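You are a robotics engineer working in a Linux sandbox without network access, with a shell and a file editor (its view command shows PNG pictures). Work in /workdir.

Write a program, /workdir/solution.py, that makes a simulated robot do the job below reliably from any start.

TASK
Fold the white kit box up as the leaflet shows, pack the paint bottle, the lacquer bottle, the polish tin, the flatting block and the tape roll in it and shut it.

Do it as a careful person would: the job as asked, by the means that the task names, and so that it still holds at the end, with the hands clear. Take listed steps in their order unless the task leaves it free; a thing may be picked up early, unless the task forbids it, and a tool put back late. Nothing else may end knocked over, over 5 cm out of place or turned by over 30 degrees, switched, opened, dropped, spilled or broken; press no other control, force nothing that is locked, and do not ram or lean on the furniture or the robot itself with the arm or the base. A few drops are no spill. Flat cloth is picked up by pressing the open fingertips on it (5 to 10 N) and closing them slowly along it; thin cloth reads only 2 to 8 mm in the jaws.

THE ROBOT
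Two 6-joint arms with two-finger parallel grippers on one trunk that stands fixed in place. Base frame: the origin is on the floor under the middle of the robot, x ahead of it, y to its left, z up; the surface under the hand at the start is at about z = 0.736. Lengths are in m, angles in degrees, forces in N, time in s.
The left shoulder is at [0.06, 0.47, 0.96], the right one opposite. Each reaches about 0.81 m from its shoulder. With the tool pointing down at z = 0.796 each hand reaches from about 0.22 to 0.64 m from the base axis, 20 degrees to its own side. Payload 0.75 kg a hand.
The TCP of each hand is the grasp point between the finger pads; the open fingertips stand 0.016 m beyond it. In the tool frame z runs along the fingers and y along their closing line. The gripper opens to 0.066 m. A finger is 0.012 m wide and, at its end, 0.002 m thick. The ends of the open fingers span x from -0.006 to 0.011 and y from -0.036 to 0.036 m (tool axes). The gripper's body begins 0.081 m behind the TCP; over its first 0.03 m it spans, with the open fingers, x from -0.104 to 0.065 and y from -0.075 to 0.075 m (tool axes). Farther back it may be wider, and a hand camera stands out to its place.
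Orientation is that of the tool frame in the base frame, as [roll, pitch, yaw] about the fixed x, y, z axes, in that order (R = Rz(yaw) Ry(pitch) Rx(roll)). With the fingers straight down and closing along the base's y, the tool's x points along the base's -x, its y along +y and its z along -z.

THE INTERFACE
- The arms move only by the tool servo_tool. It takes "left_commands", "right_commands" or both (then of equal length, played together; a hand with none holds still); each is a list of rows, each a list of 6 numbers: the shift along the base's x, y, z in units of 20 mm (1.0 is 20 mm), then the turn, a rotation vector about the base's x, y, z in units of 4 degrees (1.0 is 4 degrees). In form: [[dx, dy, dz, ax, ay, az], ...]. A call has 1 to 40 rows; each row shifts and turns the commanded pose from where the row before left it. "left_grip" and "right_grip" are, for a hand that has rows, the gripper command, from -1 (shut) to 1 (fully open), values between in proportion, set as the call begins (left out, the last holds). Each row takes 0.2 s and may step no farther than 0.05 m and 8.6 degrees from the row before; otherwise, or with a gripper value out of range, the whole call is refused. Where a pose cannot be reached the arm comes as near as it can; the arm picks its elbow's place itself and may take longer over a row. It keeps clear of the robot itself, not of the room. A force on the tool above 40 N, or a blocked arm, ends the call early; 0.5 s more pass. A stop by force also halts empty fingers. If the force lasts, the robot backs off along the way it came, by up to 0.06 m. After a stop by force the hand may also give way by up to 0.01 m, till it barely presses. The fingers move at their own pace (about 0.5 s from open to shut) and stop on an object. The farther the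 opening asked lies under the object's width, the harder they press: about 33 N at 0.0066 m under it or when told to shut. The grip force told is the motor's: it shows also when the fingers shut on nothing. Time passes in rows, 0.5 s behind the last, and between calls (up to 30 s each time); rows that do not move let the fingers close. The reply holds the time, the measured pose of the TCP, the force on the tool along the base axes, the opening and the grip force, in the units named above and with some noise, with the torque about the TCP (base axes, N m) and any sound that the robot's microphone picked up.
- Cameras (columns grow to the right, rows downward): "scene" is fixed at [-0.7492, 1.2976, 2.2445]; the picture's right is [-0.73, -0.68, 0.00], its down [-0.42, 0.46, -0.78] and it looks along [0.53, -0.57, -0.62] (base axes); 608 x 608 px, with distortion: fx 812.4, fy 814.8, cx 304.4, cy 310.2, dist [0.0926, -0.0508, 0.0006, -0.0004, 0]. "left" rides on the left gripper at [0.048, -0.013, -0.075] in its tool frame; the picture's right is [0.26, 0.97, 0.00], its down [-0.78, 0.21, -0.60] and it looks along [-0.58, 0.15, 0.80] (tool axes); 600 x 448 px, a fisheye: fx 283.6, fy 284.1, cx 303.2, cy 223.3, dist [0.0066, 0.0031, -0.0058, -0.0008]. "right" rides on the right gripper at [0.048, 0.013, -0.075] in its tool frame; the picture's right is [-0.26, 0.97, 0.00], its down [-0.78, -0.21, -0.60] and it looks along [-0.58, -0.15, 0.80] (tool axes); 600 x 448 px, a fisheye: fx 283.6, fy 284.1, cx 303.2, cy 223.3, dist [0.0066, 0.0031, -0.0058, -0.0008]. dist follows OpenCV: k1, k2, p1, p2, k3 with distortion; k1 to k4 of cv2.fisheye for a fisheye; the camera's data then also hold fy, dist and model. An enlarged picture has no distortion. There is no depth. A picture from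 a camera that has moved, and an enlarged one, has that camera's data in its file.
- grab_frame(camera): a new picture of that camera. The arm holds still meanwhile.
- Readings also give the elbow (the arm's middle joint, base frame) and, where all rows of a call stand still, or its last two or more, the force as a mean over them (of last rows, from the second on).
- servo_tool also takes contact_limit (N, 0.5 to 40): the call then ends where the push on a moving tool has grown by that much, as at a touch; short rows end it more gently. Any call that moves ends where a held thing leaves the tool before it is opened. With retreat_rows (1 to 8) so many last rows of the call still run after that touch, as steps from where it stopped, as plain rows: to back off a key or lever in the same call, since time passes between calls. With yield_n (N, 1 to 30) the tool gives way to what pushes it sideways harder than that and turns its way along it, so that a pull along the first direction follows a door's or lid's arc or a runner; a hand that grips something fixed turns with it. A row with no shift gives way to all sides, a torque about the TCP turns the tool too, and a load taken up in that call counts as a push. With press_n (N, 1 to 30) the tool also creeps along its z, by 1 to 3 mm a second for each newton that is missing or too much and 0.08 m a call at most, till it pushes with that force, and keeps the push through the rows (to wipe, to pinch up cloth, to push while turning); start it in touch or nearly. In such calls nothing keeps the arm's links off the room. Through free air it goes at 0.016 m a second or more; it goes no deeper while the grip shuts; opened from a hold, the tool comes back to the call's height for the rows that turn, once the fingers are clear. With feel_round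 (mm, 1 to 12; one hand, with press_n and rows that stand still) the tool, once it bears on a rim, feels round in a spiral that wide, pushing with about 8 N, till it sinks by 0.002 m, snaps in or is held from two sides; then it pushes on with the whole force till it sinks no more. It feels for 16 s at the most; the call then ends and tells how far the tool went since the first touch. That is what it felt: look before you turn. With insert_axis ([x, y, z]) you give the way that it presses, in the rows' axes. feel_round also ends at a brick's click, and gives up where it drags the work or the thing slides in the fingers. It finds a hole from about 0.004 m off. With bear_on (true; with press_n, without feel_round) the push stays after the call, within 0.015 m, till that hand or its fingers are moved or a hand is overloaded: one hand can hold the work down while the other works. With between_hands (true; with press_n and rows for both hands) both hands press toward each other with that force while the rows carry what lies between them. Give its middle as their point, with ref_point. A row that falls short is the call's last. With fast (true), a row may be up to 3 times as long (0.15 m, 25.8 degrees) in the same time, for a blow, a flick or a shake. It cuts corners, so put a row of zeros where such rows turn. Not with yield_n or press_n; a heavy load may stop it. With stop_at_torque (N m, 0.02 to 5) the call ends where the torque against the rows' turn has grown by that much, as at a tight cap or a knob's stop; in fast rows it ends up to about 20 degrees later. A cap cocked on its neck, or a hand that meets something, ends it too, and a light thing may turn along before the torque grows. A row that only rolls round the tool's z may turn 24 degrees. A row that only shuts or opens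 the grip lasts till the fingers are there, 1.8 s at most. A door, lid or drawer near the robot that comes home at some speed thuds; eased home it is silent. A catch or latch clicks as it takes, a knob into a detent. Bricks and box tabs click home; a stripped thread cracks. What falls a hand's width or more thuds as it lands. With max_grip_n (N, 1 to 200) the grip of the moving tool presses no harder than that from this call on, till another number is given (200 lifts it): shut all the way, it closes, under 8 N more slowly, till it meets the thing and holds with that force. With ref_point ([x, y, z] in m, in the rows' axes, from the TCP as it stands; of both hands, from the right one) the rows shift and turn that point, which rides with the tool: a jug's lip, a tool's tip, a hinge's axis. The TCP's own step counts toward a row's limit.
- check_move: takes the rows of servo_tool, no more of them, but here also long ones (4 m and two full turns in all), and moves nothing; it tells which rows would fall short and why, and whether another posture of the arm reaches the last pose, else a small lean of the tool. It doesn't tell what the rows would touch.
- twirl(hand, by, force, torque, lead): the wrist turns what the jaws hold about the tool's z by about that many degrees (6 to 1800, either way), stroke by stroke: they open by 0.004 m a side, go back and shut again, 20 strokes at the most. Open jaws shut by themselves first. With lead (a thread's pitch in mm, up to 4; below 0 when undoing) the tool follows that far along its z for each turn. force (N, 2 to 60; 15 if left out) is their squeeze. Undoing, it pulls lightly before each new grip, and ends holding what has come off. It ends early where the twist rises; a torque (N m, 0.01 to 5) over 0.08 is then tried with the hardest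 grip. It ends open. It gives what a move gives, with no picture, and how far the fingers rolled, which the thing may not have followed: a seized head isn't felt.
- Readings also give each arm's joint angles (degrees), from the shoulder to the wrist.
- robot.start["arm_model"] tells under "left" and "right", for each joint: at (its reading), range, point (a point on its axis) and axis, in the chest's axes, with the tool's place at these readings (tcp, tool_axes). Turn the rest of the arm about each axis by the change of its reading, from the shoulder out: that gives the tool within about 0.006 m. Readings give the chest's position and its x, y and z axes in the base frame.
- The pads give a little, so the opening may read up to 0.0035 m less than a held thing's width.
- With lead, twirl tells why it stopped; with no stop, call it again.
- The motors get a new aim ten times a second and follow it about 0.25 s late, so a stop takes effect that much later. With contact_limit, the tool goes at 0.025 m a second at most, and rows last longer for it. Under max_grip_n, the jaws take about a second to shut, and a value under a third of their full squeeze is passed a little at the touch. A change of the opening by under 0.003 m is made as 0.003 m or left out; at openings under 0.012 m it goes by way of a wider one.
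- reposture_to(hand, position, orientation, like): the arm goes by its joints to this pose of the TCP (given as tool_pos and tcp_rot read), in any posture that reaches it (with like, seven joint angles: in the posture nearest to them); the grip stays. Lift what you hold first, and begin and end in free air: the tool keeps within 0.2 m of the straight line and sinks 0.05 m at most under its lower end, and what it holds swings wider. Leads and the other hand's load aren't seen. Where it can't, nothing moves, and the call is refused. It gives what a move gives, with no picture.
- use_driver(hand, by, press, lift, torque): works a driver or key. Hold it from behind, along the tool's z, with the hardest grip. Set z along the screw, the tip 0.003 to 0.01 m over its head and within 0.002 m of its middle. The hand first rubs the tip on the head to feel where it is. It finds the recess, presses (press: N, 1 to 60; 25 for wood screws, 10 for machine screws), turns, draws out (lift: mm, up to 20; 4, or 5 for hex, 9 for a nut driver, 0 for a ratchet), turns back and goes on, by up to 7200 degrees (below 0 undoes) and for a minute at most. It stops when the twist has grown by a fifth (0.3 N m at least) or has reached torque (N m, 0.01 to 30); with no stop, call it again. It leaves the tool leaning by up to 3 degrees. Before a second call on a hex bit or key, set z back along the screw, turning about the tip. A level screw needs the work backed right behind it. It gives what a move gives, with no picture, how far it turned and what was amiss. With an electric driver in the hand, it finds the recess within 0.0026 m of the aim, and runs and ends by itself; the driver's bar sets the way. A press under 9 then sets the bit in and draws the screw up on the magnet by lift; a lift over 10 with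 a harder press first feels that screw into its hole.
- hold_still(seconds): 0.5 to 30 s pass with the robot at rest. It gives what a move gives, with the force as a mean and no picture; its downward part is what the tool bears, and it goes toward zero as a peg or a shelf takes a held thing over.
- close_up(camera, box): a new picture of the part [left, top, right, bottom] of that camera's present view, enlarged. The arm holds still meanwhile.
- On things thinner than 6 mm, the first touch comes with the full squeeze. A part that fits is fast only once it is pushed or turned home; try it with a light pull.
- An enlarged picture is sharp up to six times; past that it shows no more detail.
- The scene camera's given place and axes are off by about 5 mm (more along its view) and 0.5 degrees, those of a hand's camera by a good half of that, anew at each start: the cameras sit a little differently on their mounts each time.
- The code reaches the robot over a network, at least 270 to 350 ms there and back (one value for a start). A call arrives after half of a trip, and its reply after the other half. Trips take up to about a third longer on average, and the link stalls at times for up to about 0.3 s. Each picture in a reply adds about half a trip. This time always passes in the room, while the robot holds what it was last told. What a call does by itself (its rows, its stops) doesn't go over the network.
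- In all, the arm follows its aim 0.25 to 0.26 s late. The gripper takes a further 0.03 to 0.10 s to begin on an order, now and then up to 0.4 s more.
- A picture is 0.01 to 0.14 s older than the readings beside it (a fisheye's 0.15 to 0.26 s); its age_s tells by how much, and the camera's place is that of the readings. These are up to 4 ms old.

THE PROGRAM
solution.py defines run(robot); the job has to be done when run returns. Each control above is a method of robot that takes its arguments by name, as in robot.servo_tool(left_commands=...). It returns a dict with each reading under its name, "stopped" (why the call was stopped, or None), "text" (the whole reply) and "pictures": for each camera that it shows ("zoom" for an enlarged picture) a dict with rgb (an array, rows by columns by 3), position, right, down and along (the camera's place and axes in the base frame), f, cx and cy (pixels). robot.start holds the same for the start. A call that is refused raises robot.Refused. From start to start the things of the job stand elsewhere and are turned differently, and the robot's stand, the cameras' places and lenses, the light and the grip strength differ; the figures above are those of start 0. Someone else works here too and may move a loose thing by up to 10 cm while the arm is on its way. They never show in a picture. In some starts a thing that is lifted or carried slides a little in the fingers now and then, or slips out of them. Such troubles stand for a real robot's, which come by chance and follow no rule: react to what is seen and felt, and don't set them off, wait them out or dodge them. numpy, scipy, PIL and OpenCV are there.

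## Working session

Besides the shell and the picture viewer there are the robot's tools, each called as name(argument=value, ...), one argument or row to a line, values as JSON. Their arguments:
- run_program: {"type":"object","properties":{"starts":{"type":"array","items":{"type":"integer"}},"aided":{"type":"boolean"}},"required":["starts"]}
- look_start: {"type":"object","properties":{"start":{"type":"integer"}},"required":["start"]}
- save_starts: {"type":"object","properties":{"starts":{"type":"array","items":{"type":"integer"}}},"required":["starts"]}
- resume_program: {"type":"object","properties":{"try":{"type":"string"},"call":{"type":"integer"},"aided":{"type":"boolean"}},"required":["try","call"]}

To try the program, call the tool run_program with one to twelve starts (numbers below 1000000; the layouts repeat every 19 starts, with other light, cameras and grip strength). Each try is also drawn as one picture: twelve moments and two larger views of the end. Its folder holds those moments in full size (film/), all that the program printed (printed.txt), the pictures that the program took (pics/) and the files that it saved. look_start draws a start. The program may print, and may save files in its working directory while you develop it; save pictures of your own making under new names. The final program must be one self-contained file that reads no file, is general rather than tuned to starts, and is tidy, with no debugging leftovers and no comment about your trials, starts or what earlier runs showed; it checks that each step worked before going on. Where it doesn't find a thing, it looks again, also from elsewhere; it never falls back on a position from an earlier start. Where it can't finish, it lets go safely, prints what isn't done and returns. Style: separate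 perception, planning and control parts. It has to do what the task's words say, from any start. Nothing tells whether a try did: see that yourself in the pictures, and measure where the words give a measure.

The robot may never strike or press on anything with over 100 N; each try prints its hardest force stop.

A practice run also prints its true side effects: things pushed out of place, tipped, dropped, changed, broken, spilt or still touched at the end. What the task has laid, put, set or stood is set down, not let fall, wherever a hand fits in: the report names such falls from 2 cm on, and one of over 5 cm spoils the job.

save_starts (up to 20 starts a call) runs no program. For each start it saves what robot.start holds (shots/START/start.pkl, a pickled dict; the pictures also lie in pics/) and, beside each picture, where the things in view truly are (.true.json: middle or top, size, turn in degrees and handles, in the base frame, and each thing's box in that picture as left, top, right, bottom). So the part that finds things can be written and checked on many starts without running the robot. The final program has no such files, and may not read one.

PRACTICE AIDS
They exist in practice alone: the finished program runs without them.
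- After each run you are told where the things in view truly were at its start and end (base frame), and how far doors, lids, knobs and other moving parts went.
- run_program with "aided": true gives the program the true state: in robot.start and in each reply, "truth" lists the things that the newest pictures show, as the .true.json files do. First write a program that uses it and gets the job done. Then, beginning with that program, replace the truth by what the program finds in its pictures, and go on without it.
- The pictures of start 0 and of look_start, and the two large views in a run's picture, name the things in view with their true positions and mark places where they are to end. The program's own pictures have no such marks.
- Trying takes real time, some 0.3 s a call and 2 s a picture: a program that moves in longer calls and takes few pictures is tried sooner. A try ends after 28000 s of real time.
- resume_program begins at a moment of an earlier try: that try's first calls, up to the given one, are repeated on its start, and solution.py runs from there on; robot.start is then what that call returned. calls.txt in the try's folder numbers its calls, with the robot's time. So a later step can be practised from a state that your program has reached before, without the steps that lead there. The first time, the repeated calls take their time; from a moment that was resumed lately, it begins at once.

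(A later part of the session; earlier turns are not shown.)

```bash
cd /workdir && cat src/d_control.py src/b4_scene.py
```

```text
# ============================================================== control

GIVE = np.radians([0.3, 0.48, 0.25, 0, 0, 0])  # a joint's lag for each N m of its motor
STIFFNESS = np.array([130, 265, 227, 100, 150, 50])  # N m a radian, against what the tip touches
LAG_RISING = np.radians([0.1, 0.95, 0.38, 0.1, 0.1, 0.1])  # how far a joint trails its aim
LAG_FALLING = np.radians([0.1, 1.5, 0.42, 0.1, 0.1, 0.1])


class Arm:
    """What is known of one arm: readings, the last command, and how both differ from the truth."""

    def __init__(self, name, reply, calibration):
        self.name, self.calibration = name, calibration
        self.read(reply)
        self.command = forward(name, self.q - sag(name, self.q))
        self.lead = np.zeros(6)
        self.planned = self.q.copy()
        self.goal = Stop(self.tip)
        self.doubt = 1.0  # of the command

    def read(self, reply):
        get = lambda key: np.array(reply[f"{self.name}_{key}"], float)
        axes = Rotation.from_euler("xyz", get("tcp_rot"), degrees=True).as_matrix()
        self.reading = pose(get("tool_pos") * 1000, axes) @ TIP
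        self.q = joints_for(self.name, self.reading)
        self.force = get("mean force" if f"{self.name}_mean force" in reply else "ft_force")
        self.width = float(get("width")) * 1000
        self.pinching = self.width > 1 and get("grip_force") > 4

    @property
    def tip(self):
        return self.calibration.tip(self.name, self.q)

    def solve(self, tip):
        """The joint readings at which the tip truly has this pose."""
        q = joints_for(self.name, tip)
        for _ in range(2):
            q = joints_for(self.name, tip @ inverse(self.calibration.tip(self.name, q)) @ forward(self.name, q))
        return q

    def learn_drift(self):
        """In free air, the motors' torque tells where their aim really lies."""
        _, points, axes = chain(self.name, self.q)
        lag = -GIVE * (np.cross(axes, points[4] - points) @ self.force) / 1000
        self.lead[1:3] = lag[1:3]
        self.command = blend(self.command, forward(self.name, self.q + self.lead - sag(self.name, self.q)), self.doubt)
        self.doubt = max(0.3, self.doubt / 2)
        self.planned = self.q.copy()

    def restart(self):
        """After a stop, the robot takes its commands from where it stands."""
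        self.command, self.goal, self.planned, self.doubt = self.reading, Stop(self.tip), self.q.copy(), 1.0

    def command_for(self, tip, push):
        """The pose to command so that the tip, held back by friction, arrives here and pushes with this force."""
        q = self.solve(tip)
        _, points, axes = chain(self.name, q)
        q = q + np.cross(axes, tip[:3, 3] - points) @ push / 1000 / STIFFNESS
        step = q - self.planned
        share = np.clip(np.abs(step) / np.radians(0.1), 0, 1)
        self.lead += share * (np.where(step > 0, LAG_RISING, -LAG_FALLING) - self.lead)
        self.planned = q
        margin = np.radians(0.5)
        return forward(self.name, np.clip(q + self.lead - sag(self.name, q), JOINT_LOW + margin, JOINT_HIGH - margin))


class Trouble(Exception):
    """A move was cut short, or a check failed."""


def check(condition, complaint):
    if not condition:
        raise Trouble(complaint)


class Mover:
    """Turns stops into servo rows, and keeps the readings."""

    def __init__(self, robot, calibration):
        self.robot = robot
        self.arms = {hand: Arm(hand, robot.start, calibration) for hand in HANDS}
        self.clicks = 0

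    def move(self, ways=None, widths=None, speed=120.0, rest=1, free=False, **options):
        """Lead each hand through its stops, in step with the other one; free says that they end in free air."""
        ways, widths, rows = ways or {}, widths or {}, []
        for k in range(max(map(len, ways.values()), default=0)):
            rows += self.leg({hand: way[k] for hand, way in ways.items() if k < len(way)}, speed)
        rows += [{}] * rest
        for hand, width in widths.items():
            options[f"{hand}_grip"] = float(np.clip(2 * width / FULL_OPEN - 1, -1, 1))
        for k in range(0, len(rows), 40):
            commands = {f"{hand}_commands": [row.get(hand, [0.0] * 6) for row in rows[k:k + 40]] for hand in ways | widths}
            try:
                self.take(self.robot.servo_tool(**commands, **options))
            except self.robot.Refused as refusal:
                self.stopped(str(refusal))
        for hand in ways if free else []:
            self.arms[hand].learn_drift()

    def leg(self, stops, speed):
        starts = {hand: self.arms[hand].goal for hand in stops}
        count = steps_for([gap(starts[hand].tip, stop.tip) for hand, stop in stops.items()], speed * 0.2, 6.5)
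        rows = []
        for share in np.arange(1, count + 1) / count:
            rows += self.rows_to({hand: self.arms[hand].command_for(blend(starts[hand].tip, stop.tip, share),
                                                                    starts[hand].push * (1 - share) + stop.push * share)
                                  for hand, stop in stops.items()})
        for hand, stop in stops.items():
            self.arms[hand].goal = stop
        return rows

    def rows_to(self, commands):
        to_tcp = inverse(TIP)
        gaps = {hand: gap(self.arms[hand].command @ to_tcp, command @ to_tcp) for hand, command in commands.items()}
        count = steps_for(gaps.values(), 49, 8.5)
        for hand, command in commands.items():
            self.arms[hand].command = command
        return [{hand: (np.r_[shift / 20, np.degrees(spin) / 4] / count).tolist()
                 for hand, (shift, spin) in gaps.items()}] * count

    def take(self, reply):
        self.clicks += reply["text"].count("click")
        for arm in self.arms.values():
            arm.read(reply)
        if reply["stopped"]:
            self.stopped(reply["stopped"])

    def stopped(self, reason):
        for arm in self.arms.values():
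            arm.restart()
        raise Trouble(reason)

    def wait(self, seconds):
        self.take(self.robot.hold_still(seconds=seconds))

    def grip(self, hand, width, rest=4, **options):
        """Set the opening with the arm at rest; returns the opening reached."""
        self.move(widths={hand: width}, rest=rest, **options)
        return self.arms[hand].width

    def settle(self, hand):
        arm = self.arms[hand]
        for _ in range(2):
            if np.linalg.norm(gap(arm.tip, arm.goal.tip)[0]) > 2:
                self.move({hand: [arm.goal]}, free=True)

    def travel(self, stops, height, width=None):
        """Lead hands up to a height, across with all joints turning evenly, and down to their stops."""
        def raised(tip):
            return pose(Z * max(height - tip[2, 3], 0)) @ tip

        low = [hand for hand in stops if self.arms[hand].goal.tip[2, 3] < height - 3]
        if low:
            self.move({hand: [Stop(self.arms[hand].tip), Stop(raised(self.arms[hand].tip))] for hand in low}, free=True)
        ways = {}
        for hand, stop in stops.items():
            a, b = joints_for(hand, self.arms[hand].goal.tip), joints_for(hand, raised(stop.tip))
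            between = np.linspace(a, b, int(np.degrees(np.abs(b - a).max()) / 25) + 2)[1:-1]
            ways[hand] = [Stop(raised(forward(hand, q))) for q in between] + [Stop(raised(stop.tip)), stop]
        self.move(ways, {hand: width for hand in stops if width is not None}, speed=160, free=True)

    def view(self, hand):
        view = View(self.robot.grab_frame(camera=hand)["pictures"][hand], hand, self.arms[hand].q)
        view.place = self.arms[hand].calibration.camera(view)
        return view


def steps_for(gaps, length, degrees):
    return int(max(max(np.linalg.norm(shift) / length, np.degrees(np.linalg.norm(spin)) / degrees) for shift, spin in gaps)) + 1


# ============================================================== perception: what is known so far

class Scene:
    """The arms' errors, the box, the things to pack and the table, as last seen."""

    def __init__(self):
        self.calibration = Calibration()
        self.box = None
        self.items = {}
        self.table = None

    def see_blank(self, view):
        """Find the flat blank in this picture and refine the calibration by it."""
        calibration = self.calibration
        view.place = calibration.camera(view)
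        for blank in self.blank_guesses(view):
            camera, spread, fit = fit_camera(view, blank)
            if fit > 0.7:
                moved = calibration.count(view.hand) > 3 and np.linalg.norm((blank.spot - self.box.spot)[:2]) > 20
                if self.box is None or moved:
                    calibration.blanks.append(blank)
                calibration.add(view, blank, camera, spread)
                self.box = calibration.blanks[-1]
                return

    def blank_guesses(self, view):
        if self.box is not None:
            yield search_spot([view], self.box, 50, 8, 7)
        for blank in [self.box] if self.box else [Box((440, 0, 0), ROUGH_TABLE_HEIGHT, side) for side in (1, -1)]:
            yield search_spot([view], search_spot([view], blank, 260, 64, 16), 20, 6, 6)

    def see_box(self, views, searches):
        """Follow the box, trying each list of folds in turn. False if the pictures don't bear the result out."""
        loose = sorted({name for choices in searches for name in choices[0]}
                       | {name for name in ("side+", "side-") if self.box.folds[name] > 45})
        best, best_fit = None, 0.0
        for reach, swing, band in ((10, 3, 2.5), (40, 10, 6), (130, 30, 10)):
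            box = search_spot(views, self.box, reach, swing, band)
            box = fit_box(views, search_spot(views, box, band, band / 2, 2), loose)[0]
            for choices in searches:
                box = search_folds(views, box, choices)
            box, fit = fit_box(views, box, loose)
            if fit > best_fit:
                best, best_fit = box, fit
            if fit > 0.7:
                break
        if best_fit > 0.55:
            self.box = best
        return best_fit > 0.55

    def see_item(self, name, views, reach=None):
        """Find a thing within reach of where it was, or anywhere in the pictures."""
        found = []
        for view in views:
            middle = view.eye if reach is None else self.items[name].point
            found.append(find_item(view, KINDS[name], self.ground_under(middle), reach or 400))
        item = max(found, key=lambda i: i.score)
        if item.score < (0.5 if reach is None else 0.33):
            return False
        self.items[name] = item._replace(point=self.ground_under(item.point))
        return True

    def ground_under(self, point):
        """The point of the table, or of card that lies on it, under this one."""
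        low = np.r_[point[:2], self.box.height + 4]
        return low - Z * (4 - CARD / 2 if self.box.depth(low, low[None] - Z)[0] < 6 else 4 + CARD / 2)
```

```bash
cd /workdir && cat src/e_job.py; cat dev/footer.py; cat dev/mk.sh dev/step.sh
```

```text
# ============================================================== the job

class Worker:
    """Moves and looks in the box's frame."""

    def __init__(self, robot):
        self.scene = Scene()
        self.mover = Mover(robot, self.scene.calibration)
        self.pinned = None  # the hold that is being kept

    @property
    def box(self):
        return self.scene.box

    @property
    def folds(self):
        return self.scene.box.folds

    def hand(self, role):
        return hand_for(role, self.box)

    def expect(self, folds=None, by=(0, 0, 0)):
        self.scene.box = self.box.changed(by, folds)

    def go(self, role, stops, width=None, **options):
        hand = self.hand(role)
        self.mover.move({hand: [stop.placed(self.box.place) for stop in stops]},
                        None if width is None else {hand: width}, **options)

    def travel(self, stops, width=None):
        """Lead the hands of these roles to their stops, over all that lies on the table."""
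        if self.pinned and self.pinned.role in stops:
            self.pinned = None
        self.mover.travel({self.hand(role): stop.placed(self.box.place) for role, stop in stops.items()},
                          clear_height(self.box), width)

    def look(self, roles, *searches):
        """Follow the box with these hands' cameras, from higher up as well if need be."""
        hands, views = [self.hand(role) for role in roles], []
        for shift in (None, pose((25, 0, 35))):
            if shift is not None:
                self.mover.move({hand: [Stop(shift @ self.mover.arms[hand].goal.tip)] for hand in hands}, free=True)
            views += [self.mover.view(hand) for hand in hands]
            if self.scene.see_box(views, searches):
                return
        raise Trouble("the box isn't seen as expected")

    def inspect(self, stops, *searches):
        self.travel(stops)
        self.look(stops, *searches)

    def pin(self, hold, force=20.0):
        if self.pinned != hold:
            self.travel({hold.role: hold.stop(8)}, 0)
            self.go(hold.role, [hold.stop(3), hold.stop(3, force)], speed=40)
            self.pinned = hold

    def withdraw(self):
        """Let go of the card, and lead both hands back along their fingers and up."""
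        hands, hold, self.pinned = HANDS, self.pinned, None
        if hold:
            hands = self.hand(1 - hold.role), self.hand(hold.role)
            self.go(hold.role, [hold.stop(3, 15)], speed=40)
        for hand in hands:
            arm = self.mover.arms[hand]
            if self.box and arm.tip[2, 3] < clear_height(self.box):
                if arm.pinching:
                    self.mover.grip(hand, max(arm.width + 8, 40))
                self.mover.move({hand: [Stop(arm.tip), Stop(pose(Z * 10) @ arm.tip @ pose(-Z * 50))]}, speed=60, free=True)
        if self.box:
            self.mover.travel({hand: rest_stop(hand) for hand in HANDS}, clear_height(self.box))


class Packer(Worker):
    """Finds the blank and the things, and moves the things."""

    def survey(self, hands, shift=0):
        views = []
        for stops in zip(*(survey_stops(hand, shift) for hand in hands)):
            self.mover.travel(dict(zip(hands, stops)), ROUGH_TABLE_HEIGHT + 200)
            views += [self.mover.view(hand) for hand in hands]
        return views

    def find_all(self):
        scene = self.scene
        views = [self.mover.view(hand) for hand in HANDS] + self.survey(HANDS)
        for view in views:
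            scene.see_blank(view)
        check(self.box, "the blank isn't found")
        for hand in HANDS:
            for stop in calibration_stops(hand, self.box):
                self.mover.travel({hand: stop}, self.box.height + 60)
                scene.see_blank(self.mover.view(hand))
            self.mover.travel({hand: rest_stop(hand)}, self.box.height + 60)
            check(scene.calibration.count(hand) > 6, "too few pictures show the blank")
        for view in views:
            view.place = scene.calibration.camera(view)
        for name in KINDS:
            if not scene.see_item(name, views):
                self.search(name)
        scene.table = Table(views, scene.calibration.blanks[0], scene.items.values())

    def search(self, name):
        check(any(self.scene.see_item(name, self.survey(HANDS, shift)) for shift in (0, 190, -120)), f"the {name} isn't found")

    def approach(self, name, places):
        """Hover over a thing till it is seen to lie still under the hand; returns the plan for it."""
        for _ in range(4):
            before, plan = self.scene.items[name], plan_transfer(name, self.scene, places())
            check(plan, f"the {name} is out of reach")
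            self.mover.travel({hand: rest_stop(hand) for hand in HANDS if hand != plan.hand}, clear_height(self.box))
            self.mover.travel({plan.hand: Stop(plan.way[0] @ HOVER)}, clear_height(self.box), FULL_OPEN)
            if not self.scene.see_item(name, [self.mover.view(plan.hand)], 130):
                self.search(name)
            elif np.linalg.norm(self.scene.items[name].point - before.point) < 12:
                return plan_transfer(name, self.scene, places()) or plan
        raise Trouble(f"the {name} isn't where it was seen")

    def transfer(self, name, places):
        """Pick a thing up and set it down at one of the places that this function gives."""
        mover, kind = self.mover, KINDS[name]
        plan = self.approach(name, places)
        hand, way = plan.hand, [Stop(tip) for tip in plan.way]
        mover.travel({hand: Stop(plan.way[0] @ pose(-Z * 32))}, self.box.height, plan.width)
        mover.settle(hand)
        mover.move({hand: way[:1]}, speed=50)
        held = mover.grip(hand, 0, rest=7, max_grip_n=ITEM_GRIP)
        check(abs(held - kind.width) < 7, f"the {name} isn't in the fingers")
        mover.move({hand: way[1:-1]}, speed=100)
        check(mover.arms[hand].width > held - 5, f"the {name} has slipped out")
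        mover.move({hand: way[-1:]}, speed=50)
        mover.grip(hand, held + 9, max_grip_n=200)
        mover.move({hand: [Stop(plan.way[-1] @ HOVER)]}, speed=70, free=True)
        self.scene.items[name] = plan.place
        mover.grip(hand, FULL_OPEN)
        check(self.scene.see_item(name, [mover.view(hand)], 60), f"the {name} isn't seen where it was set down")

    def clear_ground(self):
        needed = swept_ground(self.box, work_spot(self.scene.table, self.box, *BLANK_SPOT))
        for name in KINDS:
            if needed.query(outline(name, self.scene.items[name])[:, :2])[0].min() < 12:
                self.transfer(name, lambda: spare_places(name, self.scene, needed))

    def pack(self, name):
        self.inspect({FRONT: lookout(FRONT)})
        self.transfer(name, lambda: berth(name, self.box))
        check(is_packed(name, self.scene.items[name], self.box), f"the {name} lies askew")


class Job(Packer):
    """Folds the box and shuts it."""

    def slide(self, roles, spot):
        """Slide the box to a spot with the hands that have hold of it."""
        start, by = self.box, spot - self.box.spot
        moves = [start.changed(by * share).place @ inverse(start.place) for share in (0.25, 0.5, 0.75, 1)]
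        self.mover.move({hand: [self.mover.arms[hand].goal.placed(move) for move in moves]
                         for hand in map(self.hand, roles)}, speed=40)
        self.expect(by=by)

    def lay_out(self):
        """Bring the blank to where both hands reach all of it."""
        spot = work_spot(self.scene.table, self.box, *BLANK_SPOT)
        for _ in range(4):
            holds = [drag_hold(role, self.box, spot) for role in (FRONT, BACK)]
            self.inspect({hold.role: hold.stop(90) for hold in holds})
            if (np.abs(spot - self.box.spot) < (9, 15, 3)).all():
                return
            self.travel({hold.role: hold.stop(8) for hold in holds}, 0)
            for hold in holds:
                self.go(hold.role, [hold.stop(3), hold.stop(3, 8)], speed=40)
            self.slide((FRONT, BACK), spot)
        raise Trouble("the blank doesn't slide")

    def pry(self, name, crease):
        """Pin the card, and pry a panel off the table far enough for a finger to get under it."""
        leaf = LEAVES[name]
        role, search = 1 - leaf.hold.role, angles(crease, 0, 110)
        self.inspect({role: leaf.lookout}, search)
        self.pin(leaf.hold)
        self.look([role], search)
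        for _ in range(3):
            if self.folds[crease] > PRIED:
                return
            way = self.reachable(role, leaf.pry)
            self.travel({role: way[0]}, leaf.width)
            self.go(role, way[1:4], speed=30)
            self.go(role, way[4:-1], speed=30)
            self.go(role, way[-1:])
            self.inspect({role: leaf.lookout}, search)
        check(self.folds[crease] > PRIED, "the finger slips off the edge")

    def reachable(self, role, way_for):
        """The way with the least lean of the fingers that the arm reaches."""
        ways = [way_for(lean) for lean in (1, 1.5, 2, 2.5, 3)]
        return min(ways, key=lambda way: way_strain(self.hand(role), [stop.placed(self.box.place).tip for stop in way]))

    def fold_leaf(self, name):
        """Raise a panel, and hold it bent over so that its crease sets."""
        self.pry(name, name)
        leaf = LEAVES[name]
        role, (least, best), (angle, most) = 1 - leaf.hold.role, leaf.wanted, leaf.bends
        for _ in range(3):
            if self.folds[name] > least:
                return
            way = self.reachable(role, lambda lean: leaf.bend(self.folds[name], angle, lean))
            self.travel({role: way[0]}, leaf.width)
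            self.go(role, way[1:-4], speed=60)
            self.mover.wait(leaf.seconds)
            self.go(role, way[-4:], speed=60)
            self.expect({name: best})
            self.inspect({role: leaf.lookout}, angles(name, 0, 115))
            angle = min(angle + (best - self.folds[name]) * 1.3, most)
        check(self.folds[name] > least, "it springs back too far")

    def fold_ear(self, name):
        hold = EAR_HOLDS[name.split()[0]]
        role, search = 1 - hold.role, angles(name, 0, 115, 5)
        self.inspect({role: lookout(role)}, search)
        if self.pinned != hold:
            self.pin(hold)
            self.look([role], search)
        for _ in range(2):
            there, back = ear_ways(name)
            self.travel({role: there[0]}, EAR_WIDTH)
            self.go(role, there[1:], speed=60)
            self.mover.wait(12)
            self.go(role, back)
            self.expect({name: 88})
            self.inspect({role: lookout(role)}, search)
            if self.folds[name] > 72:
                return
        raise Trouble("it springs back too far")

    def roll_front_wall(self):
        """Stand the front wall up, roll the inner wall over the ears and press its tabs home."""
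        if self.folds["front"] > 10:
            self.inspect({FRONT: lookout(FRONT), BACK: lookout(BACK)}, FRONT_WALL_SHAPES)
            self.pin(LEAVES["inner"].hold)
            self.look([FRONT])
        else:
            self.pry("inner", "rim")
        stages, clicks = roll_over_stages(), self.mover.clicks
        if self.folds["front"] > 70 and self.folds["inner"] > 60:
            stages = stages[3:]
            self.travel({FRONT: stages[0][0][0].placed(pose(Z * 35))}, FULL_OPEN)
        else:
            way = front_wall_way()
            self.travel({FRONT: way[0]}, 0)
            self.go(FRONT, way[1:], speed=60)
        self.expect(LOCKED)
        for stops, width in stages[:-1]:
            self.go(FRONT, stops, width, speed=50)
        self.go(FRONT, stages[-1][0], 0, speed=40, rest=8, max_grip_n=12)
        self.travel({BACK: on_rim(WALL_HEIGHT + 12)})
        self.go(BACK, [on_rim(WALL_HEIGHT), on_rim(WALL_HEIGHT, 18)], speed=30)
        for _ in range(8):
            self.mover.grip(self.hand(FRONT), 0, rest=6, max_grip_n=200)
            self.mover.grip(self.hand(FRONT), 22, rest=5)
            if self.mover.clicks >= clicks + 2:
                break
        self.mover.grip(self.hand(FRONT), FULL_OPEN)
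        self.travel({BACK: lookout(BACK)})
        self.inspect({FRONT: lookout(FRONT), BACK: lookout(BACK)}, FRONT_WALL_SHAPES)
        check(self.folds["front"] > 80 and self.folds["rim"] + self.folds["inner"] > 165, "the tabs aren't home")
        self.expect(LOCKED)

    def shift_tray(self):
        """Bring the lid to where both hands reach it."""
        spot = work_spot(self.scene.table, self.box, *LID_SPOT)
        self.inspect({FRONT: lookout(FRONT)})
        self.travel({FRONT: wall_grip()}, 40)
        check(self.mover.grip(self.hand(FRONT), 0) > 4, "the front wall isn't in the fingers")
        self.slide([FRONT], spot)
        self.mover.grip(self.hand(FRONT), 40)

    def raise_back_wall(self):
        """Draw the tray back by its flap, then pull the lid up, taut, so that the back wall's crease gives."""
        searches = angles("back", 0, 60), angles("flap", 10, 110, 5)
        self.inspect({BACK: LEAVES["flap"].lookout, FRONT: lookout(FRONT)}, *searches)
        if self.folds["back"] > RAISED:
            return
        hand, flap = self.hand(BACK), self.folds["flap"]
        grip = flap_grip(self.folds["back"], 0, flap)
        self.travel({BACK: Stop(grip.tip @ pose(-Z * 35))}, 24)
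        self.go(BACK, [grip], speed=50)
        check(self.mover.grip(hand, 0) > 1, "the flap isn't in the fingers")
        self.slide([BACK], self.box.spot + np.r_[self.box.place[:2, 1] * (TRAY_Y - self.box.spot[1] * self.box.side), 0])
        self.inspect({FRONT: lookout(FRONT)})
        self.pin(FLOOR_HOLD, 16)
        up, down = pull_up_ways(flap)
        self.expect({"back": 60})
        self.go(BACK, up, speed=80)
        self.mover.wait(8)
        self.go(BACK, down, speed=80)
        self.mover.grip(hand, 24)
        self.go(BACK, [Stop(down[-1].tip @ pose(-Z * 45))], free=True)
        self.expect({"back": 18})
        self.inspect({FRONT: lookout(FRONT)}, *searches)
        check(self.folds["back"] > RAISED, "the back wall lies flat again")

    def shut(self):
        self.inspect({FRONT: lookout(FRONT), BACK: HIGH_LOOKOUT}, LID_SHAPES, angles("flap", 10, 110, 5))
        self.travel({FRONT: tray_stop(-125, 50)}, 60)
        self.go(FRONT, [tray_stop(-100, 38), tray_stop(-90, 38)], speed=50)
        way, straddle = lid_ways(self.folds["back"], self.folds["lid"])
        self.travel({BACK: way[0]}, PUSH_WIDTH)
        self.expect({"back": 90, "lid": 0})
        self.go(BACK, way[1:], speed=60)
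        self.go(BACK, straddle[:1], STRADDLE_WIDTH, speed=60)
        self.go(BACK, straddle[1:], speed=40)
        self.go(FRONT, [tray_stop(-135, 40), tray_stop(-145, 125)], TUCK_WIDTH, free=True)
        self.expect({"lid": 58})
        self.look([FRONT], angles("lid", 30, 80))
        way = tuck_way(self.folds["lid"])
        self.go(FRONT, way[:1], free=True)
        self.go(FRONT, way[1:], speed=40)
        self.expect(SHUT)
        self.travel({BACK: lookout(BACK)})
        self.inspect({FRONT: lookout(FRONT), BACK: lookout(BACK)}, LID_SHAPES)
        check(self.folds["back"] + self.folds["lid"] > 168, "the flap isn't in")
        self.travel({FRONT: on_top(75)}, 0)
        self.go(FRONT, [on_top(WALL_HEIGHT + 1)], speed=30, rest=3)
        self.inspect({FRONT: lookout(FRONT), BACK: lookout(BACK)}, LID_SHAPES)
        check(self.folds["back"] + self.folds["lid"] > 175, "the lid doesn't stay down")

    def steps(self):
        ears = [f"{end} ear{sign}" for end in ("front", "back") for sign in "-+"]
        return [("find the blank and the things", self.find_all), ("make room", self.clear_ground),
                ("lay the blank out", self.lay_out),
                *((f"fold {name}", partial(self.fold_leaf, name)) for name in ("side+", "side-")),
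                *((f"fold {name}", partial(self.fold_ear, name)) for name in ears),
                ("lock the front wall", self.roll_front_wall), ("shift the tray", self.shift_tray),
                *((f"fold {name}", partial(self.fold_leaf, name)) for name in ("wing+", "wing-", "flap")),
                ("raise the back wall", self.raise_back_wall),
                *((f"pack the {name}", partial(self.pack, name)) for name in BERTHS), ("shut the lid", self.shut)]

    def attempt(self, title, step):
        for _ in range(4):
            try:
                step()
                return True
            except Trouble as trouble:
                print(f"{title}: {trouble}")
                with suppress(Trouble):
                    self.withdraw()
        return False


def run(robot):
    job = Job(robot)
    steps = job.steps()
    while steps and job.attempt(*steps[0]):
        steps.pop(0)
    with suppress(Trouble):
        job.withdraw()
    print("Not done: " + ", ".join(title for title, _ in steps) if steps else "The box is folded, packed and shut.")


# ---------------------------------------------------------------- dev only
import pickle, sys, time, glob, traceback, copy
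np.set_printoptions(precision=1, suppress=True, linewidth=200)
SHORT = {"side": "s", "front ear": "fe", "back ear": "be", "wing": "w"}
def short(n): return SHORT[n[:-1]] + n[-1] if n[-1] in "+-" else n
def true_box(truth, fresh=None):
    b = truth.get("white kit box")
    if not b: return None
    side = 1 if abs(wrap(b["yaw"])) < 90 else -1
    names = {"front": "front wall", "rim": "wall top", "inner": "inner wall", "back": "back wall", "lid": "lid", "flap": "lid flap"}
    for sign, word in zip("+-", ("right", "left")[::side]):
        names |= {"side" + sign: word + " side", "front ear" + sign: word + " front ear", "back ear" + sign: word + " back ear", "wing" + sign: word + " lid wing"}
    folds = {n: truth["white kit box " + t]["now"] for n, t in names.items() if "white kit box " + t in truth}
    stale = {n for n, t in names.items() if fresh is not None and "white kit box " + t not in fresh}
    if fresh and "white kit box lid" in fresh and "back" in stale:
        p = (np.array(truth["white kit box lid"]["pivot"]) - b["centre"]) * 1e3
        folds["back"] = float(np.degrees(np.arctan2(p[2], p[1] * cos(b["yaw"]) - p[0] * sin(b["yaw"]) - 86.5))); stale.discard("back")
    return dict(spot=[b["centre"][0] * 1e3, b["centre"][1] * 1e3, wrap(b["yaw"], 180)], height=b["centre"][2] * 1e3, side=side, folds=folds, tilt=b["tilt"], stale=stale)
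class Spy:
    def __init__(s, robot):
        s._r = robot; s.start = robot.start; s.Refused = robot.Refused; s.log = []; s.truth = {}; s.f = open("log.txt", "w"); s.n = 0; s.n0 = 0; s.t = 0; s.shown = {}
        s._note("start", {}, robot.start)
    def say(s, *a): s.f.write(" ".join(" ".join(map(str, a)).split()).replace("[ ", "[") + "\n"); s.f.flush()
    def _note(s, name, kw, r):
        s.t = r.get("time", s.t); s.last = r
        s.fresh = [t["name"] for t in r.get("truth", [])]
        for t in r.get("truth", []): s.truth[t["name"]] = t
        s.log.append(dict(call=name, kw=kw, reply={k: v for k, v in r.items() if k != "pictures"}))
        extra = [l for l in r["text"].split("\n") if not l.startswith(("left_", "right_", "left j", "right j", "chest", "time", "stops so far"))]
        if name in ("servo_tool", "hold_still") and extra: s.say("   #", s.n + s.n0, str(extra)[:130])
    def __getattr__(s, name):
        def call(**kw):
            r = getattr(s._r, name)(**kw); s.n += 1; s._note(name, kw, r); return r
        return call
    def changes(s):
        b = true_box(s.truth, s.fresh)
        if not b: return ""
        now = {short(n): a for n, a in b["folds"].items() if n not in b["stale"]} | {"box": np.r_[b["spot"], b["tilt"]]}
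        now |= {n.split()[0]: np.r_[np.array(s.truth[n]["centre"]) * 1e3, s.truth[n]["yaw"], s.truth[n]["tilt"]] for n in KINDS if n in s.truth}
        out = []
        for n, a in now.items():
            if np.abs(a - s.shown.get(n, 0)).max() > 1.5: s.shown[n] = a; out.append("%s=%s" % (n, np.round(a).astype(int)))
        return " ".join(out)
import os
if RESUME: RESUME = RESUME + "_" + os.path.basename(os.getcwd()).split("_")[1]
def dump_box(b): return b and (b.spot.copy(), b.height, b.side, dict(b.folds))
def dump_view(v): return dict(hand=v.hand, q=v.q, place=v.place, n=v.n, picture=v.picture)
def run(robot):
    d = Spy(robot); job = Job(d); m = job.mover; sc = job.scene; looks = []; states = []
    def tag(): 
        f = sys._getframe(2); out = []
        while f:
            if f.f_code.co_name in ("attempt", "run"): break
            if f.f_code.co_name not in ("go", "move", "<lambda>") and f.f_code.co_name not in out: out.append(f.f_code.co_name)
            f = f.f_back
        return "/".join(out[:2][::-1])
    def move(ways=None, widths=None, **k):
        try: Mover.move(m, ways, widths, **k)
        finally:
            B = job.box.place if job.box else np.eye(4); o = ""
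            for h in sorted(set(ways or {}) | set(widths or {})):
                a = m.arms[h]; o += " %s%s e%s F%s w%.0f" % (h[0], apply(inverse(B), a.tip[:3, 3]).round().astype(int), (B[:3, :3].T @ gap(a.goal.tip, a.tip)[0]).round().astype(int), a.force.round().astype(int), a.width)
            d.say(d.n + d.n0, tag(), o, "|", d.changes())
    def view(hand):
        v = Mover.view(m, hand); v.n = d.n; v.picture = {k: x for k, x in d.last["pictures"][hand].items() if k != "rgb"}; return v
    m.move, m.view = move, view
    fits = []
    def fit(*a, f=fit_box): r = f(*a); fits.append(r[1]); return r
    globals()["fit_box"] = fit
    globals()["print"] = lambda *a, p=print: (d.say("PRINT", *a), p(*a))
    def see_box(views, searches):
        before = dump_box(sc.box); fits.clear(); t = time.process_time(); ok = Scene.see_box(sc, views, searches); b = true_box(d.truth, d.fresh)
        names = sorted({n for c in searches for n in c[0]})
        d.say("  LOOK", [v.n for v in views], "ok" if ok else "BAD", "fit", np.round(np.array(fits[1::2]) * 100).astype(int), sc.box.spot, "d%s" % (sc.box.spot - b["spot"]) if b else "",
              *("%s=%.0f" % (short(n), sc.box.folds[n]) + ("(%.0f%s)" % (b["folds"].get(n, -99), "?" * (n in b["stale"])) if b else "") for n in names), "%.1fs" % (time.process_time() - t))
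        looks.append(dict(kind="box", views=[dump_view(v) for v in views], before=before, after=dump_box(sc.box), searches=searches, truth=b, ok=ok)); return ok
    def see_item(name, views, reach=None):
        before = sc.items.get(name); ok = Scene.see_item(sc, name, views, reach); i = sc.items.get(name); t = d.truth.get(name)
        d.say("  ITEM", name, views[0].n, "ok" if ok else "BAD", *((i.point, round(i.yaw), "%.2f" % i.score) if ok else ()), *(("d", i.point[:2] - np.array(t["centre"][:2]) * 1e3, round(wrap(i.yaw - t["yaw"], KINDS[name].period or .1))) if ok and t else ()))
        looks.append(dict(kind=name, views=[dump_view(v) for v in views], before=before and tuple(before), after=i and tuple(i), box=dump_box(sc.box), reach=reach, truth=t, ok=ok)); return ok
    sc.see_box, sc.see_item = see_box, see_item
    if LAST < 50:
        def attempt(title, step):
            try: step(); return True
            except Trouble as e: print(title, e); return False
        job.attempt = attempt
    KEEP = ("command", "lead", "planned", "doubt")
    if RESUME:
        st = [x for x in pickle.load(open("/workdir/runs/%s/states.pkl" % RESUME, "rb")) if x["k"] == FIRST][-1]
        sc.box = Box(*st["box"]); sc.items = {n: Item(*i) for n, i in st["items"].items()}; sc.calibration.errors = st["errors"]
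        sc.table = Table.__new__(Table); sc.table.__dict__ = st["table"]; job.pinned = st["pinned"] and Hold(*st["pinned"]); d.n0 = st["n"]; d.truth = st["truth"] | d.truth
        for h in HANDS:
            for k in KEEP: setattr(m.arms[h], k, st[h][k])
            m.arms[h].goal = Stop(*st[h]["goal"])
        if "left_tool_pos" not in robot.start: [m.arms[h].read(st["reply"]) for h in HANDS]
    try:
        steps = job.steps()
        for k in range(FIRST, len(steps) + 1):
            if sc.table: states.append(copy.deepcopy(dict(k=k, n=d.n + d.n0, box=dump_box(sc.box), items={n: tuple(i) for n, i in sc.items.items()}, errors=sc.calibration.errors, pinned=job.pinned and tuple(job.pinned), truth=d.truth,
                reply=[l["reply"] for l in d.log if "left_tool_pos" in l["reply"]][-1], **{h: {x: getattr(m.arms[h], x) for x in KEEP} | {"goal": tuple(m.arms[h].goal)} for h in HANDS})) | dict(table=sc.table.__dict__))
            if k > LAST or k == len(steps): break
            d.say("==", k, steps[k][0], "call", d.n + d.n0, "t=%.0f" % d.t)
            if not job.attempt(*steps[k]): print("FAILED", k, steps[k][0]); break
        if LAST > 50:
            with suppress(Trouble): job.withdraw()
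        d.say("== END t=%.0f" % d.t)
    except Exception: d.say(traceback.format_exc()); print("CRASH", traceback.format_exc()[-400:])
    finally:
        for n, x in (("log", d.log), ("looks", looks), ("states", states)): pickle.dump(x, open(n + ".pkl", "wb"))
_spy_init = Spy.__init__
def _init(s, robot):
    _spy_init(s, robot)
    if RESUME and "left_tool_pos" not in robot.start:
        s.start = [x for x in pickle.load(open("/workdir/runs/%s/states.pkl" % RESUME, "rb")) if x["k"] == FIRST][-1]["reply"]; s.log.append(dict(call="x", kw={}, reply=s.start))
Spy.__init__ = _init
#!/bin/bash
# mk.sh            -> final solution.py ;  mk.sh FIRST LAST [RUN_to_resume] -> dev build with logging (prints the call to resume from)
cd /workdir; cat src/[a-y]*.py > dev/core.py; cp dev/core.py solution.py
if [ -n "$1" ]; then (echo; echo "FIRST, LAST, RESUME = $1, $2, '$3'"; cat dev/footer.py) >> solution.py; fi
[ -n "$3" ] && python3 -c "
import pickle,glob
for r in sorted(glob.glob('/workdir/runs/$3_*')): print(r[14:],'call',[x['n'] for x in pickle.load(open(r+'/states.pkl','rb')) if x['k']==$1])"
python3 -m py_compile solution.py
#!/bin/bash
# step.sh RUN K [N] : the log of step K (first N lines), without plain travels
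awk -v k=$2 '/^== /{f=($2==k)} f' /workdir/runs/$1/log.txt | grep -v -E "/travel .*\|$" | sed -E 's/ [0-9.]+s$//' | cut -c1-${W:-200} | head -${3:-60}
```

```bash
cd /workdir && cat src/b2_see.py src/b3_items.py
```

```text
# ============================================================== perception: pictures

def disc(radius):
    return cv2.getStructuringElement(cv2.MORPH_ELLIPSE, (2 * radius + 1,) * 2)


class View:
    """A picture of a hand's fisheye camera, with the arm's joint readings and the camera's place."""

    def __init__(self, picture, hand, q):
        self.hand, self.q = hand, q
        u, _, vt = np.linalg.svd(np.stack([picture[k] for k in ("right", "down", "along")], axis=1))
        self.place = pose(np.array(picture["position"]) * 1000, u @ vt)
        self.mount = inverse(forward(hand, q)) @ self.place
        self.focal = np.array([picture["f"], picture["fy"]])
        self.middle = np.array([picture["cx"], picture["cy"]])
        self.dist = picture["dist"]
        rgb = cv2.GaussianBlur(np.asarray(picture["rgb"], np.float32), (0, 0), 0.6)
        least = rgb.min(axis=2)
        self.light = rgb / np.median(rgb[least >= np.percentile(least, 97)], axis=0)  # 1 where it is white
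        self.shade = self.light.min(axis=2)
        robot = cv2.morphologyEx(np.uint8(self.light.max(axis=2) < 0.3), cv2.MORPH_OPEN, disc(3))
        robot[[0, -1]], robot[:, [0, -1]] = 1, 1
        self.clear = np.float32(1 - cv2.dilate(robot, disc(6)))

    @property
    def eye(self):
        return self.place[:3, 3]

    def project(self, points, place=None):
        p = apply(inverse(self.place if place is None else place), points)
        r = np.hypot(p[..., 0], p[..., 1]) + 1e-9
        angle, k = np.arctan2(r, p[..., 2]), self.dist
        a2 = np.minimum(angle * angle, 1.7)
        scale = angle / r * (1 + a2 * (k[0] + a2 * (k[1] + a2 * (k[2] + a2 * k[3]))))
        return p[..., :2] * scale[..., None] * self.focal + self.middle


def sample(image, pixels):
    return cv2.remap(image, np.asarray(pixels, np.float32), None, cv2.INTER_LINEAR)


# ============================================================== perception: the box

def edge_evidence(view, bright, dark):
    """For each row of point pairs, how strongly the picture shows steps from white to dark between them."""
    bright, dark = view.project(bright), view.project(dark)
    white = sample(view.shade, bright)
    step = np.clip((white - sample(view.shade, dark)) / (0.1 + 0.3 * white), 0, 1) * (white > 0.42)
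    return ((step - 0.3) * sample(view.clear, bright) * sample(view.clear, dark)).sum(axis=1)


def search_spot(views, box, reach, swing, band):
    """The box, moved by up to reach and turned by up to swing, where its outline fits the pictures best."""
    shifts, yaws = grid(around(reach, band), around(reach, band), [0]), around(swing, band / 3)
    scores = np.zeros((len(yaws), len(shifts)))
    for view in views:
        _, points, darkward = box.edges(view.eye, band)
        every = len(points) // 100 + 1
        for k, yaw in enumerate(yaws if len(points) else []):
            turned = about(box.place[:3, 3], Z, yaw)
            scores[k] += every * edge_evidence(view, *(apply(turned, (points + darkward * d)[::every]) + shifts[:, None]
                                                       for d in (-band, band)))
    k, i = np.unravel_index(scores.argmax(), scores.shape)
    return box.changed((*shifts[i, :2], yaws[k]))


def search_folds(views, box, choices):
    """The box with that choice of folds which fits the pictures best."""
    def score(candidate):
        edges = [(view, *candidate.edges(view.eye)) for view in views]
        return sum(edge_evidence(view, [points - darkward * 1.5], [points + darkward * 1.5])[0]
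                   for view, _, points, darkward in edges if len(points))
    return max((box.changed(folds=folds) for folds in choices), key=score)


class Matches:
    """The steps from white to dark that a picture shows within some pixels of the box's edges."""

    def __init__(self, view, box, reach, place):
        panels, points, darkward = box.edges(place[:3, 3], max(1.5, reach / 4))
        pixels = view.project(points, place)
        along = view.project(points + np.cross(darkward, unit(points - place[:3, 3])), place) - pixels
        normals = unit(along[:, ::-1] * (1, -1))
        normals *= np.sign(dot(normals, view.project(points + darkward, place) - pixels))[:, None]
        offsets = around(reach + 1, 0.5)
        lines = pixels[:, None] + normals[:, None] * offsets[:, None]
        shade, clear = sample(view.shade, lines), sample(view.clear, lines)[:, 2:-2] > 0.99
        steps = (shade[:, :-4] - shade[:, 4:]) * clear * (shade[:, :-4] > 0.42)
        best = (steps * np.exp(-0.3 * (offsets[2:-2] / reach) ** 2))[:, 1:-1].argmax(axis=1) + 1
        before, peak, after = (steps[np.arange(len(best)), best + k] for k in (-1, 0, 1))
        offset = offsets[best + 2] + np.clip((after - before) / np.maximum(2 * peak - before - after, 1e-5), -2, 2) / 4
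        found = peak > 0.1
        self.view, self.expected = view, clear[:, clear.shape[1] // 2].sum()
        self.panels, self.normals = panels[found], normals[found]
        self.pixels = (pixels + normals * offset[:, None])[found]
        poses = box.poses[self.panels]
        self.points = np.einsum("nji,nj->ni", poses[:, :3, :3], points[found] - poses[:, :3, 3])

    def misses(self, box, place=None):
        return dot(self.view.project(box.carry(self.panels, self.points), place) - self.pixels, self.normals)


def fit_camera(view, box):
    """Where the camera must be for the box to look as it does, that place's covariance, and how well it fits."""
    values = np.zeros(6)
    for reach in (24, 16, 10, 6, 4, 3):
        matches = Matches(view, box, reach, view.place @ nudge(values))
        fit = least_squares(lambda v: np.r_[matches.misses(box, view.place @ nudge(v)), v * reach / 100], values,
                            loss="cauchy", f_scale=reach / 6, max_nfev=12)
        values = fit.x
    hits = (np.abs(fit.fun[:-6]) < 1.2).sum()
    spread = np.linalg.inv(fit.jac.T @ fit.jac + np.eye(6) * 1e-4)
    return view.place @ nudge(values), spread, hits / max(matches.expected, 80)


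def fit_box(views, box, loose):
    """The box with its spot and the loose creases fitted to the pictures, and the share of its edges that fit."""
    def changed(values):
        return box.changed(values[:3], {name: box.folds[name] + v for name, v in zip(loose, values[3:])})

    def misses(values):
        candidate = changed(values)
        return np.concatenate([m.misses(candidate) for m in matches])

    values, doubt = np.zeros(3 + len(loose)), np.array([5, 5, 2] + [6] * len(loose))
    for reach in (8, 5, 3):
        matches = [Matches(view, changed(values), reach, view.place) for view in views]
        scale = reach / 3
        values = least_squares(lambda v: np.r_[np.arcsinh(misses(v) / scale), v / doubt], values, max_nfev=8).x
    return changed(values), (np.abs(misses(values)) < 2).sum() / max(sum(m.expected for m in matches), 50)


# ============================================================== perception: the arms' errors

ARM_DOUBT = np.array([3.0] * 6 + [3, 3, 6, 0.35, 0.35, 0.35] + [3, 3, 1.5, 0.2, 0.2, 0.1])
SIGHTING_NOISE = np.diag([0.4] * 3 + [0.1] * 3) ** 2


class Calibration:
    """Each arm's joint offsets, camera mount and footing, fitted to pictures of the flat blank."""

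    def __init__(self):
        self.errors = {hand: np.zeros(18) for hand in HANDS}
        self.blanks = []  # one for each spot at which the blank has lain
        self.sightings = []

    def tip(self, hand, q):
        errors = self.errors[hand]
        footing = pose(SHOULDER[hand]) @ nudge(errors[12:]) @ pose(-SHOULDER[hand])
        return footing @ forward(hand, q + np.radians(errors[:6]))

    def camera(self, view):
        return self.tip(view.hand, view.q) @ view.mount @ nudge(self.errors[view.hand][6:12])

    def count(self, hand):
        return sum(view.hand == hand for view, *_ in self.sightings)

    def add(self, view, blank, camera, spread):
        """Take in that the camera has this place if the newest blank lies as given."""
        weight = np.linalg.inv(np.linalg.cholesky(spread + SIGHTING_NOISE))
        self.sightings.append((view, len(self.blanks) - 1, inverse(blank.place) @ camera, weight))
        self.refit()

    def unpack(self, values):
        self.errors = dict(zip(HANDS, values[:36].reshape(2, 18)))
        self.blanks = [Box(spot, values[36], self.blanks[0].side) for spot in values[37:].reshape(-1, 3)]

    def misses(self, values):
        self.unpack(values)
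        parts = [self.errors[hand] / ARM_DOUBT for hand in HANDS]
        for view, number, camera, weight in self.sightings:
            shift, spin = gap(np.eye(4), inverse(self.blanks[number].place @ camera) @ self.camera(view))
            miss = weight @ np.r_[shift, np.degrees(spin)]
            parts.append(miss / (1 + miss @ miss / 36) ** 0.25)
        return np.concatenate(parts)

    def refit(self):
        values = np.concatenate([*self.errors.values(), [self.blanks[0].height], *(b.spot for b in self.blanks)])
        self.unpack(least_squares(self.misses, values, method="lm", ftol=1e-3).x)


# ============================================================== perception: the things to pack and the table

def colour_maps(view):
    """For each colour that matters, which pixels have it."""
    hue, saturation, value = cv2.split(cv2.cvtColor(view.light, cv2.COLOR_RGB2HSV))

    def tinted(first, last, least_saturation, least_value):
        return ((hue - first) % 360 < last - first) & (saturation > least_saturation) & (value > least_value)

    maps = {"red": tinted(-28, 26, 0.5, 0.42), "orange": tinted(0, 85, 0.12, 0.42), "yellow": tinted(34, 78, 0.42, 0.5),
            "blue": tinted(165, 245, 0.15, 0.3), "table": tinted(165, 245, 0.22, 0.22),
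            "purple": tinted(249, 320, 0.28, 0.38), "black": value < 0.3}
    white = (saturation < 0.25) & (value > 0.45)
    green = view.light[..., 1]
    sky = maps["blue"] & (green > 1.25 * np.median(np.r_[green[maps["table"]], 0.5]))
    maps |= {"paint": white | sky, "lacquer": white | maps["orange"], "ground": white & ~maps["orange"] | maps["table"]}
    return {name: np.float32(mask) for name, mask in maps.items()}


def strip(x0, x1, y0, y1):
    return lambda x, y: np.minimum(np.minimum(x - x0, x1 - x), np.minimum(y - y0, y1 - y))


def ring(inner, outer):
    return lambda x, y: np.minimum(np.hypot(x, y) - inner, outer - np.hypot(x, y))


def fringe(shape, near, far):
    return lambda x, y: np.minimum(-shape(x, y) - near, far + shape(x, y))


def bottle_zones(body, border):
    """Zones of a top view: (colour, weight, height, shape); a weight below 0 means that the colour is absent."""
    cap = strip(15, 36, -5.5, 5.5)
    return [(body, 1, 22, strip(-35, 9, -9, 9)), (border, 0.6, 22, strip(-37, 11, 9, 12)),
            (border, 0.6, 22, strip(-37, 11, -12, -9)), (border, 0.6, 22, strip(-38, -34, -11, 11)),
            ("black", 1, 13, cap), ("black", -2, 13, fringe(cap, 6, 10)),
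            ("ground", 1.5, 22, fringe(strip(-38, 38, -12, 12), 8, 18))]


def plain_zones(colour, height, shape, outline):
    return [(colour, 1, height, shape), (colour, -1.5, height, fringe(shape, 0, 6)),
            ("ground", 1.5, height, fringe(outline, 8, 18))]


class Kind(NamedTuple):
    """A thing to pack; its own x runs along its length."""
    length: float
    width: float
    height: float
    period: float  # the turn after which it looks the same; 0 if it is round
    hold: float  # where along its length it is gripped
    zones: list


KINDS = {
    "paint bottle": Kind(76, 24, 22, 360, -10, bottle_zones("paint", "blue")),
    "lacquer bottle": Kind(76, 24, 22, 360, -10, bottle_zones("lacquer", "orange")),
    "polish tin": Kind(51, 51, 20, 0, 0, plain_zones("red", 20, *[ring(-9, 25.5)] * 2)),
    "flatting block": Kind(64, 32, 20, 180, 0, plain_zones("yellow", 20, *[strip(-32, 32, -16, 16)] * 2)),
    "tape roll": Kind(54, 54, 18, 0, 0, plain_zones("purple", 18, ring(20.5, 27), ring(-9, 27))),
}


class Item(NamedTuple):
    point: np.ndarray  # the middle of its underside
    yaw: float
    score: float


def top_view(view, image, cells, height):
    return sample(image, view.project(np.dstack([cells, np.full(cells.shape[:2], height)])))


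def cell_grid(middle, reach, cell):
    offsets = around(reach, cell)
    return (grid(offsets, offsets) + middle[:2]).reshape(len(offsets), -1, 2)


def match_item(view, maps, kind, middle, reach, cell, yaws):
    cells, kernel = cell_grid(middle, reach, cell), cell_grid(np.zeros(2), 56, cell)
    tops = {zone: top_view(view, maps[zone[0]], cells, middle[2] + zone[1]) for zone in {z[::2] for z in kind.zones}}
    best = Item(middle, 0.0, 0.0)
    for yaw in yaws:
        score = 1.0
        for colour, weight, height, shape in kind.zones:
            mask = np.clip(shape(kernel @ (cos(yaw), sin(yaw)), kernel @ (-sin(yaw), cos(yaw))) / cell + 0.5, 0, 1)
            share = cv2.filter2D(tops[colour, height], -1, np.float32(mask / mask.sum()), borderType=cv2.BORDER_CONSTANT)
            score = score * np.clip(share if weight > 0 else 1 - share, 0, 1) ** abs(weight)
        if score.max() > best.score:
            best = Item(np.r_[cells.reshape(-1, 2)[score.argmax()], middle[2]], yaw, score.max())
    return best


def find_item(view, kind, middle, reach):
    """The best match of a thing that lies at the height of this point, within reach of it."""
    maps = colour_maps(view)
    rough = match_item(view, maps, kind, middle, reach + 56, 3, np.arange(0, kind.period or 1, 12))
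    return match_item(view, maps, kind, rough.point, 62, 1, rough.yaw + around(9 if kind.period else 0, 1.5))


class Table:
    """Where the pictures show bare table top, with the blank and the things to pack taken as absent."""

    CELL = 5.0

    def __init__(self, views, blank, items):
        self.cells = cell_grid(np.array([450.0, 0.0]), 850, self.CELL)
        bare = np.zeros(self.cells.shape[:2], bool)
        for view in views:
            near = np.linalg.norm(self.cells - view.eye[:2], axis=-1) < 2.2 * (view.eye[2] - blank.height)
            bare |= near & (top_view(view, colour_maps(view)["table"] * view.clear, self.cells, blank.height) > 0.9)
        loose = panel_at((self.cells - blank.spot[:2]) @ blank.place[:2, :2]) >= 0
        for item in items:
            loose |= np.linalg.norm(self.cells - item.point[:2], axis=-1) < 42
        bare = cv2.morphologyEx(np.uint8(bare) | cv2.dilate(np.uint8(loose), disc(1)), cv2.MORPH_CLOSE, disc(4))
        self.room = cv2.distanceTransform(bare, cv2.DIST_L2, 5) * self.CELL

    def room_at(self, points):
        """The distance from these points to the table's edge or to anything else on it."""
        index = np.clip((points[..., :2] - self.cells[0, 0]) / self.CELL + 0.5, 0, len(self.cells) - 1).astype(int)
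        return self.room[index[..., 0], index[..., 1]]
```

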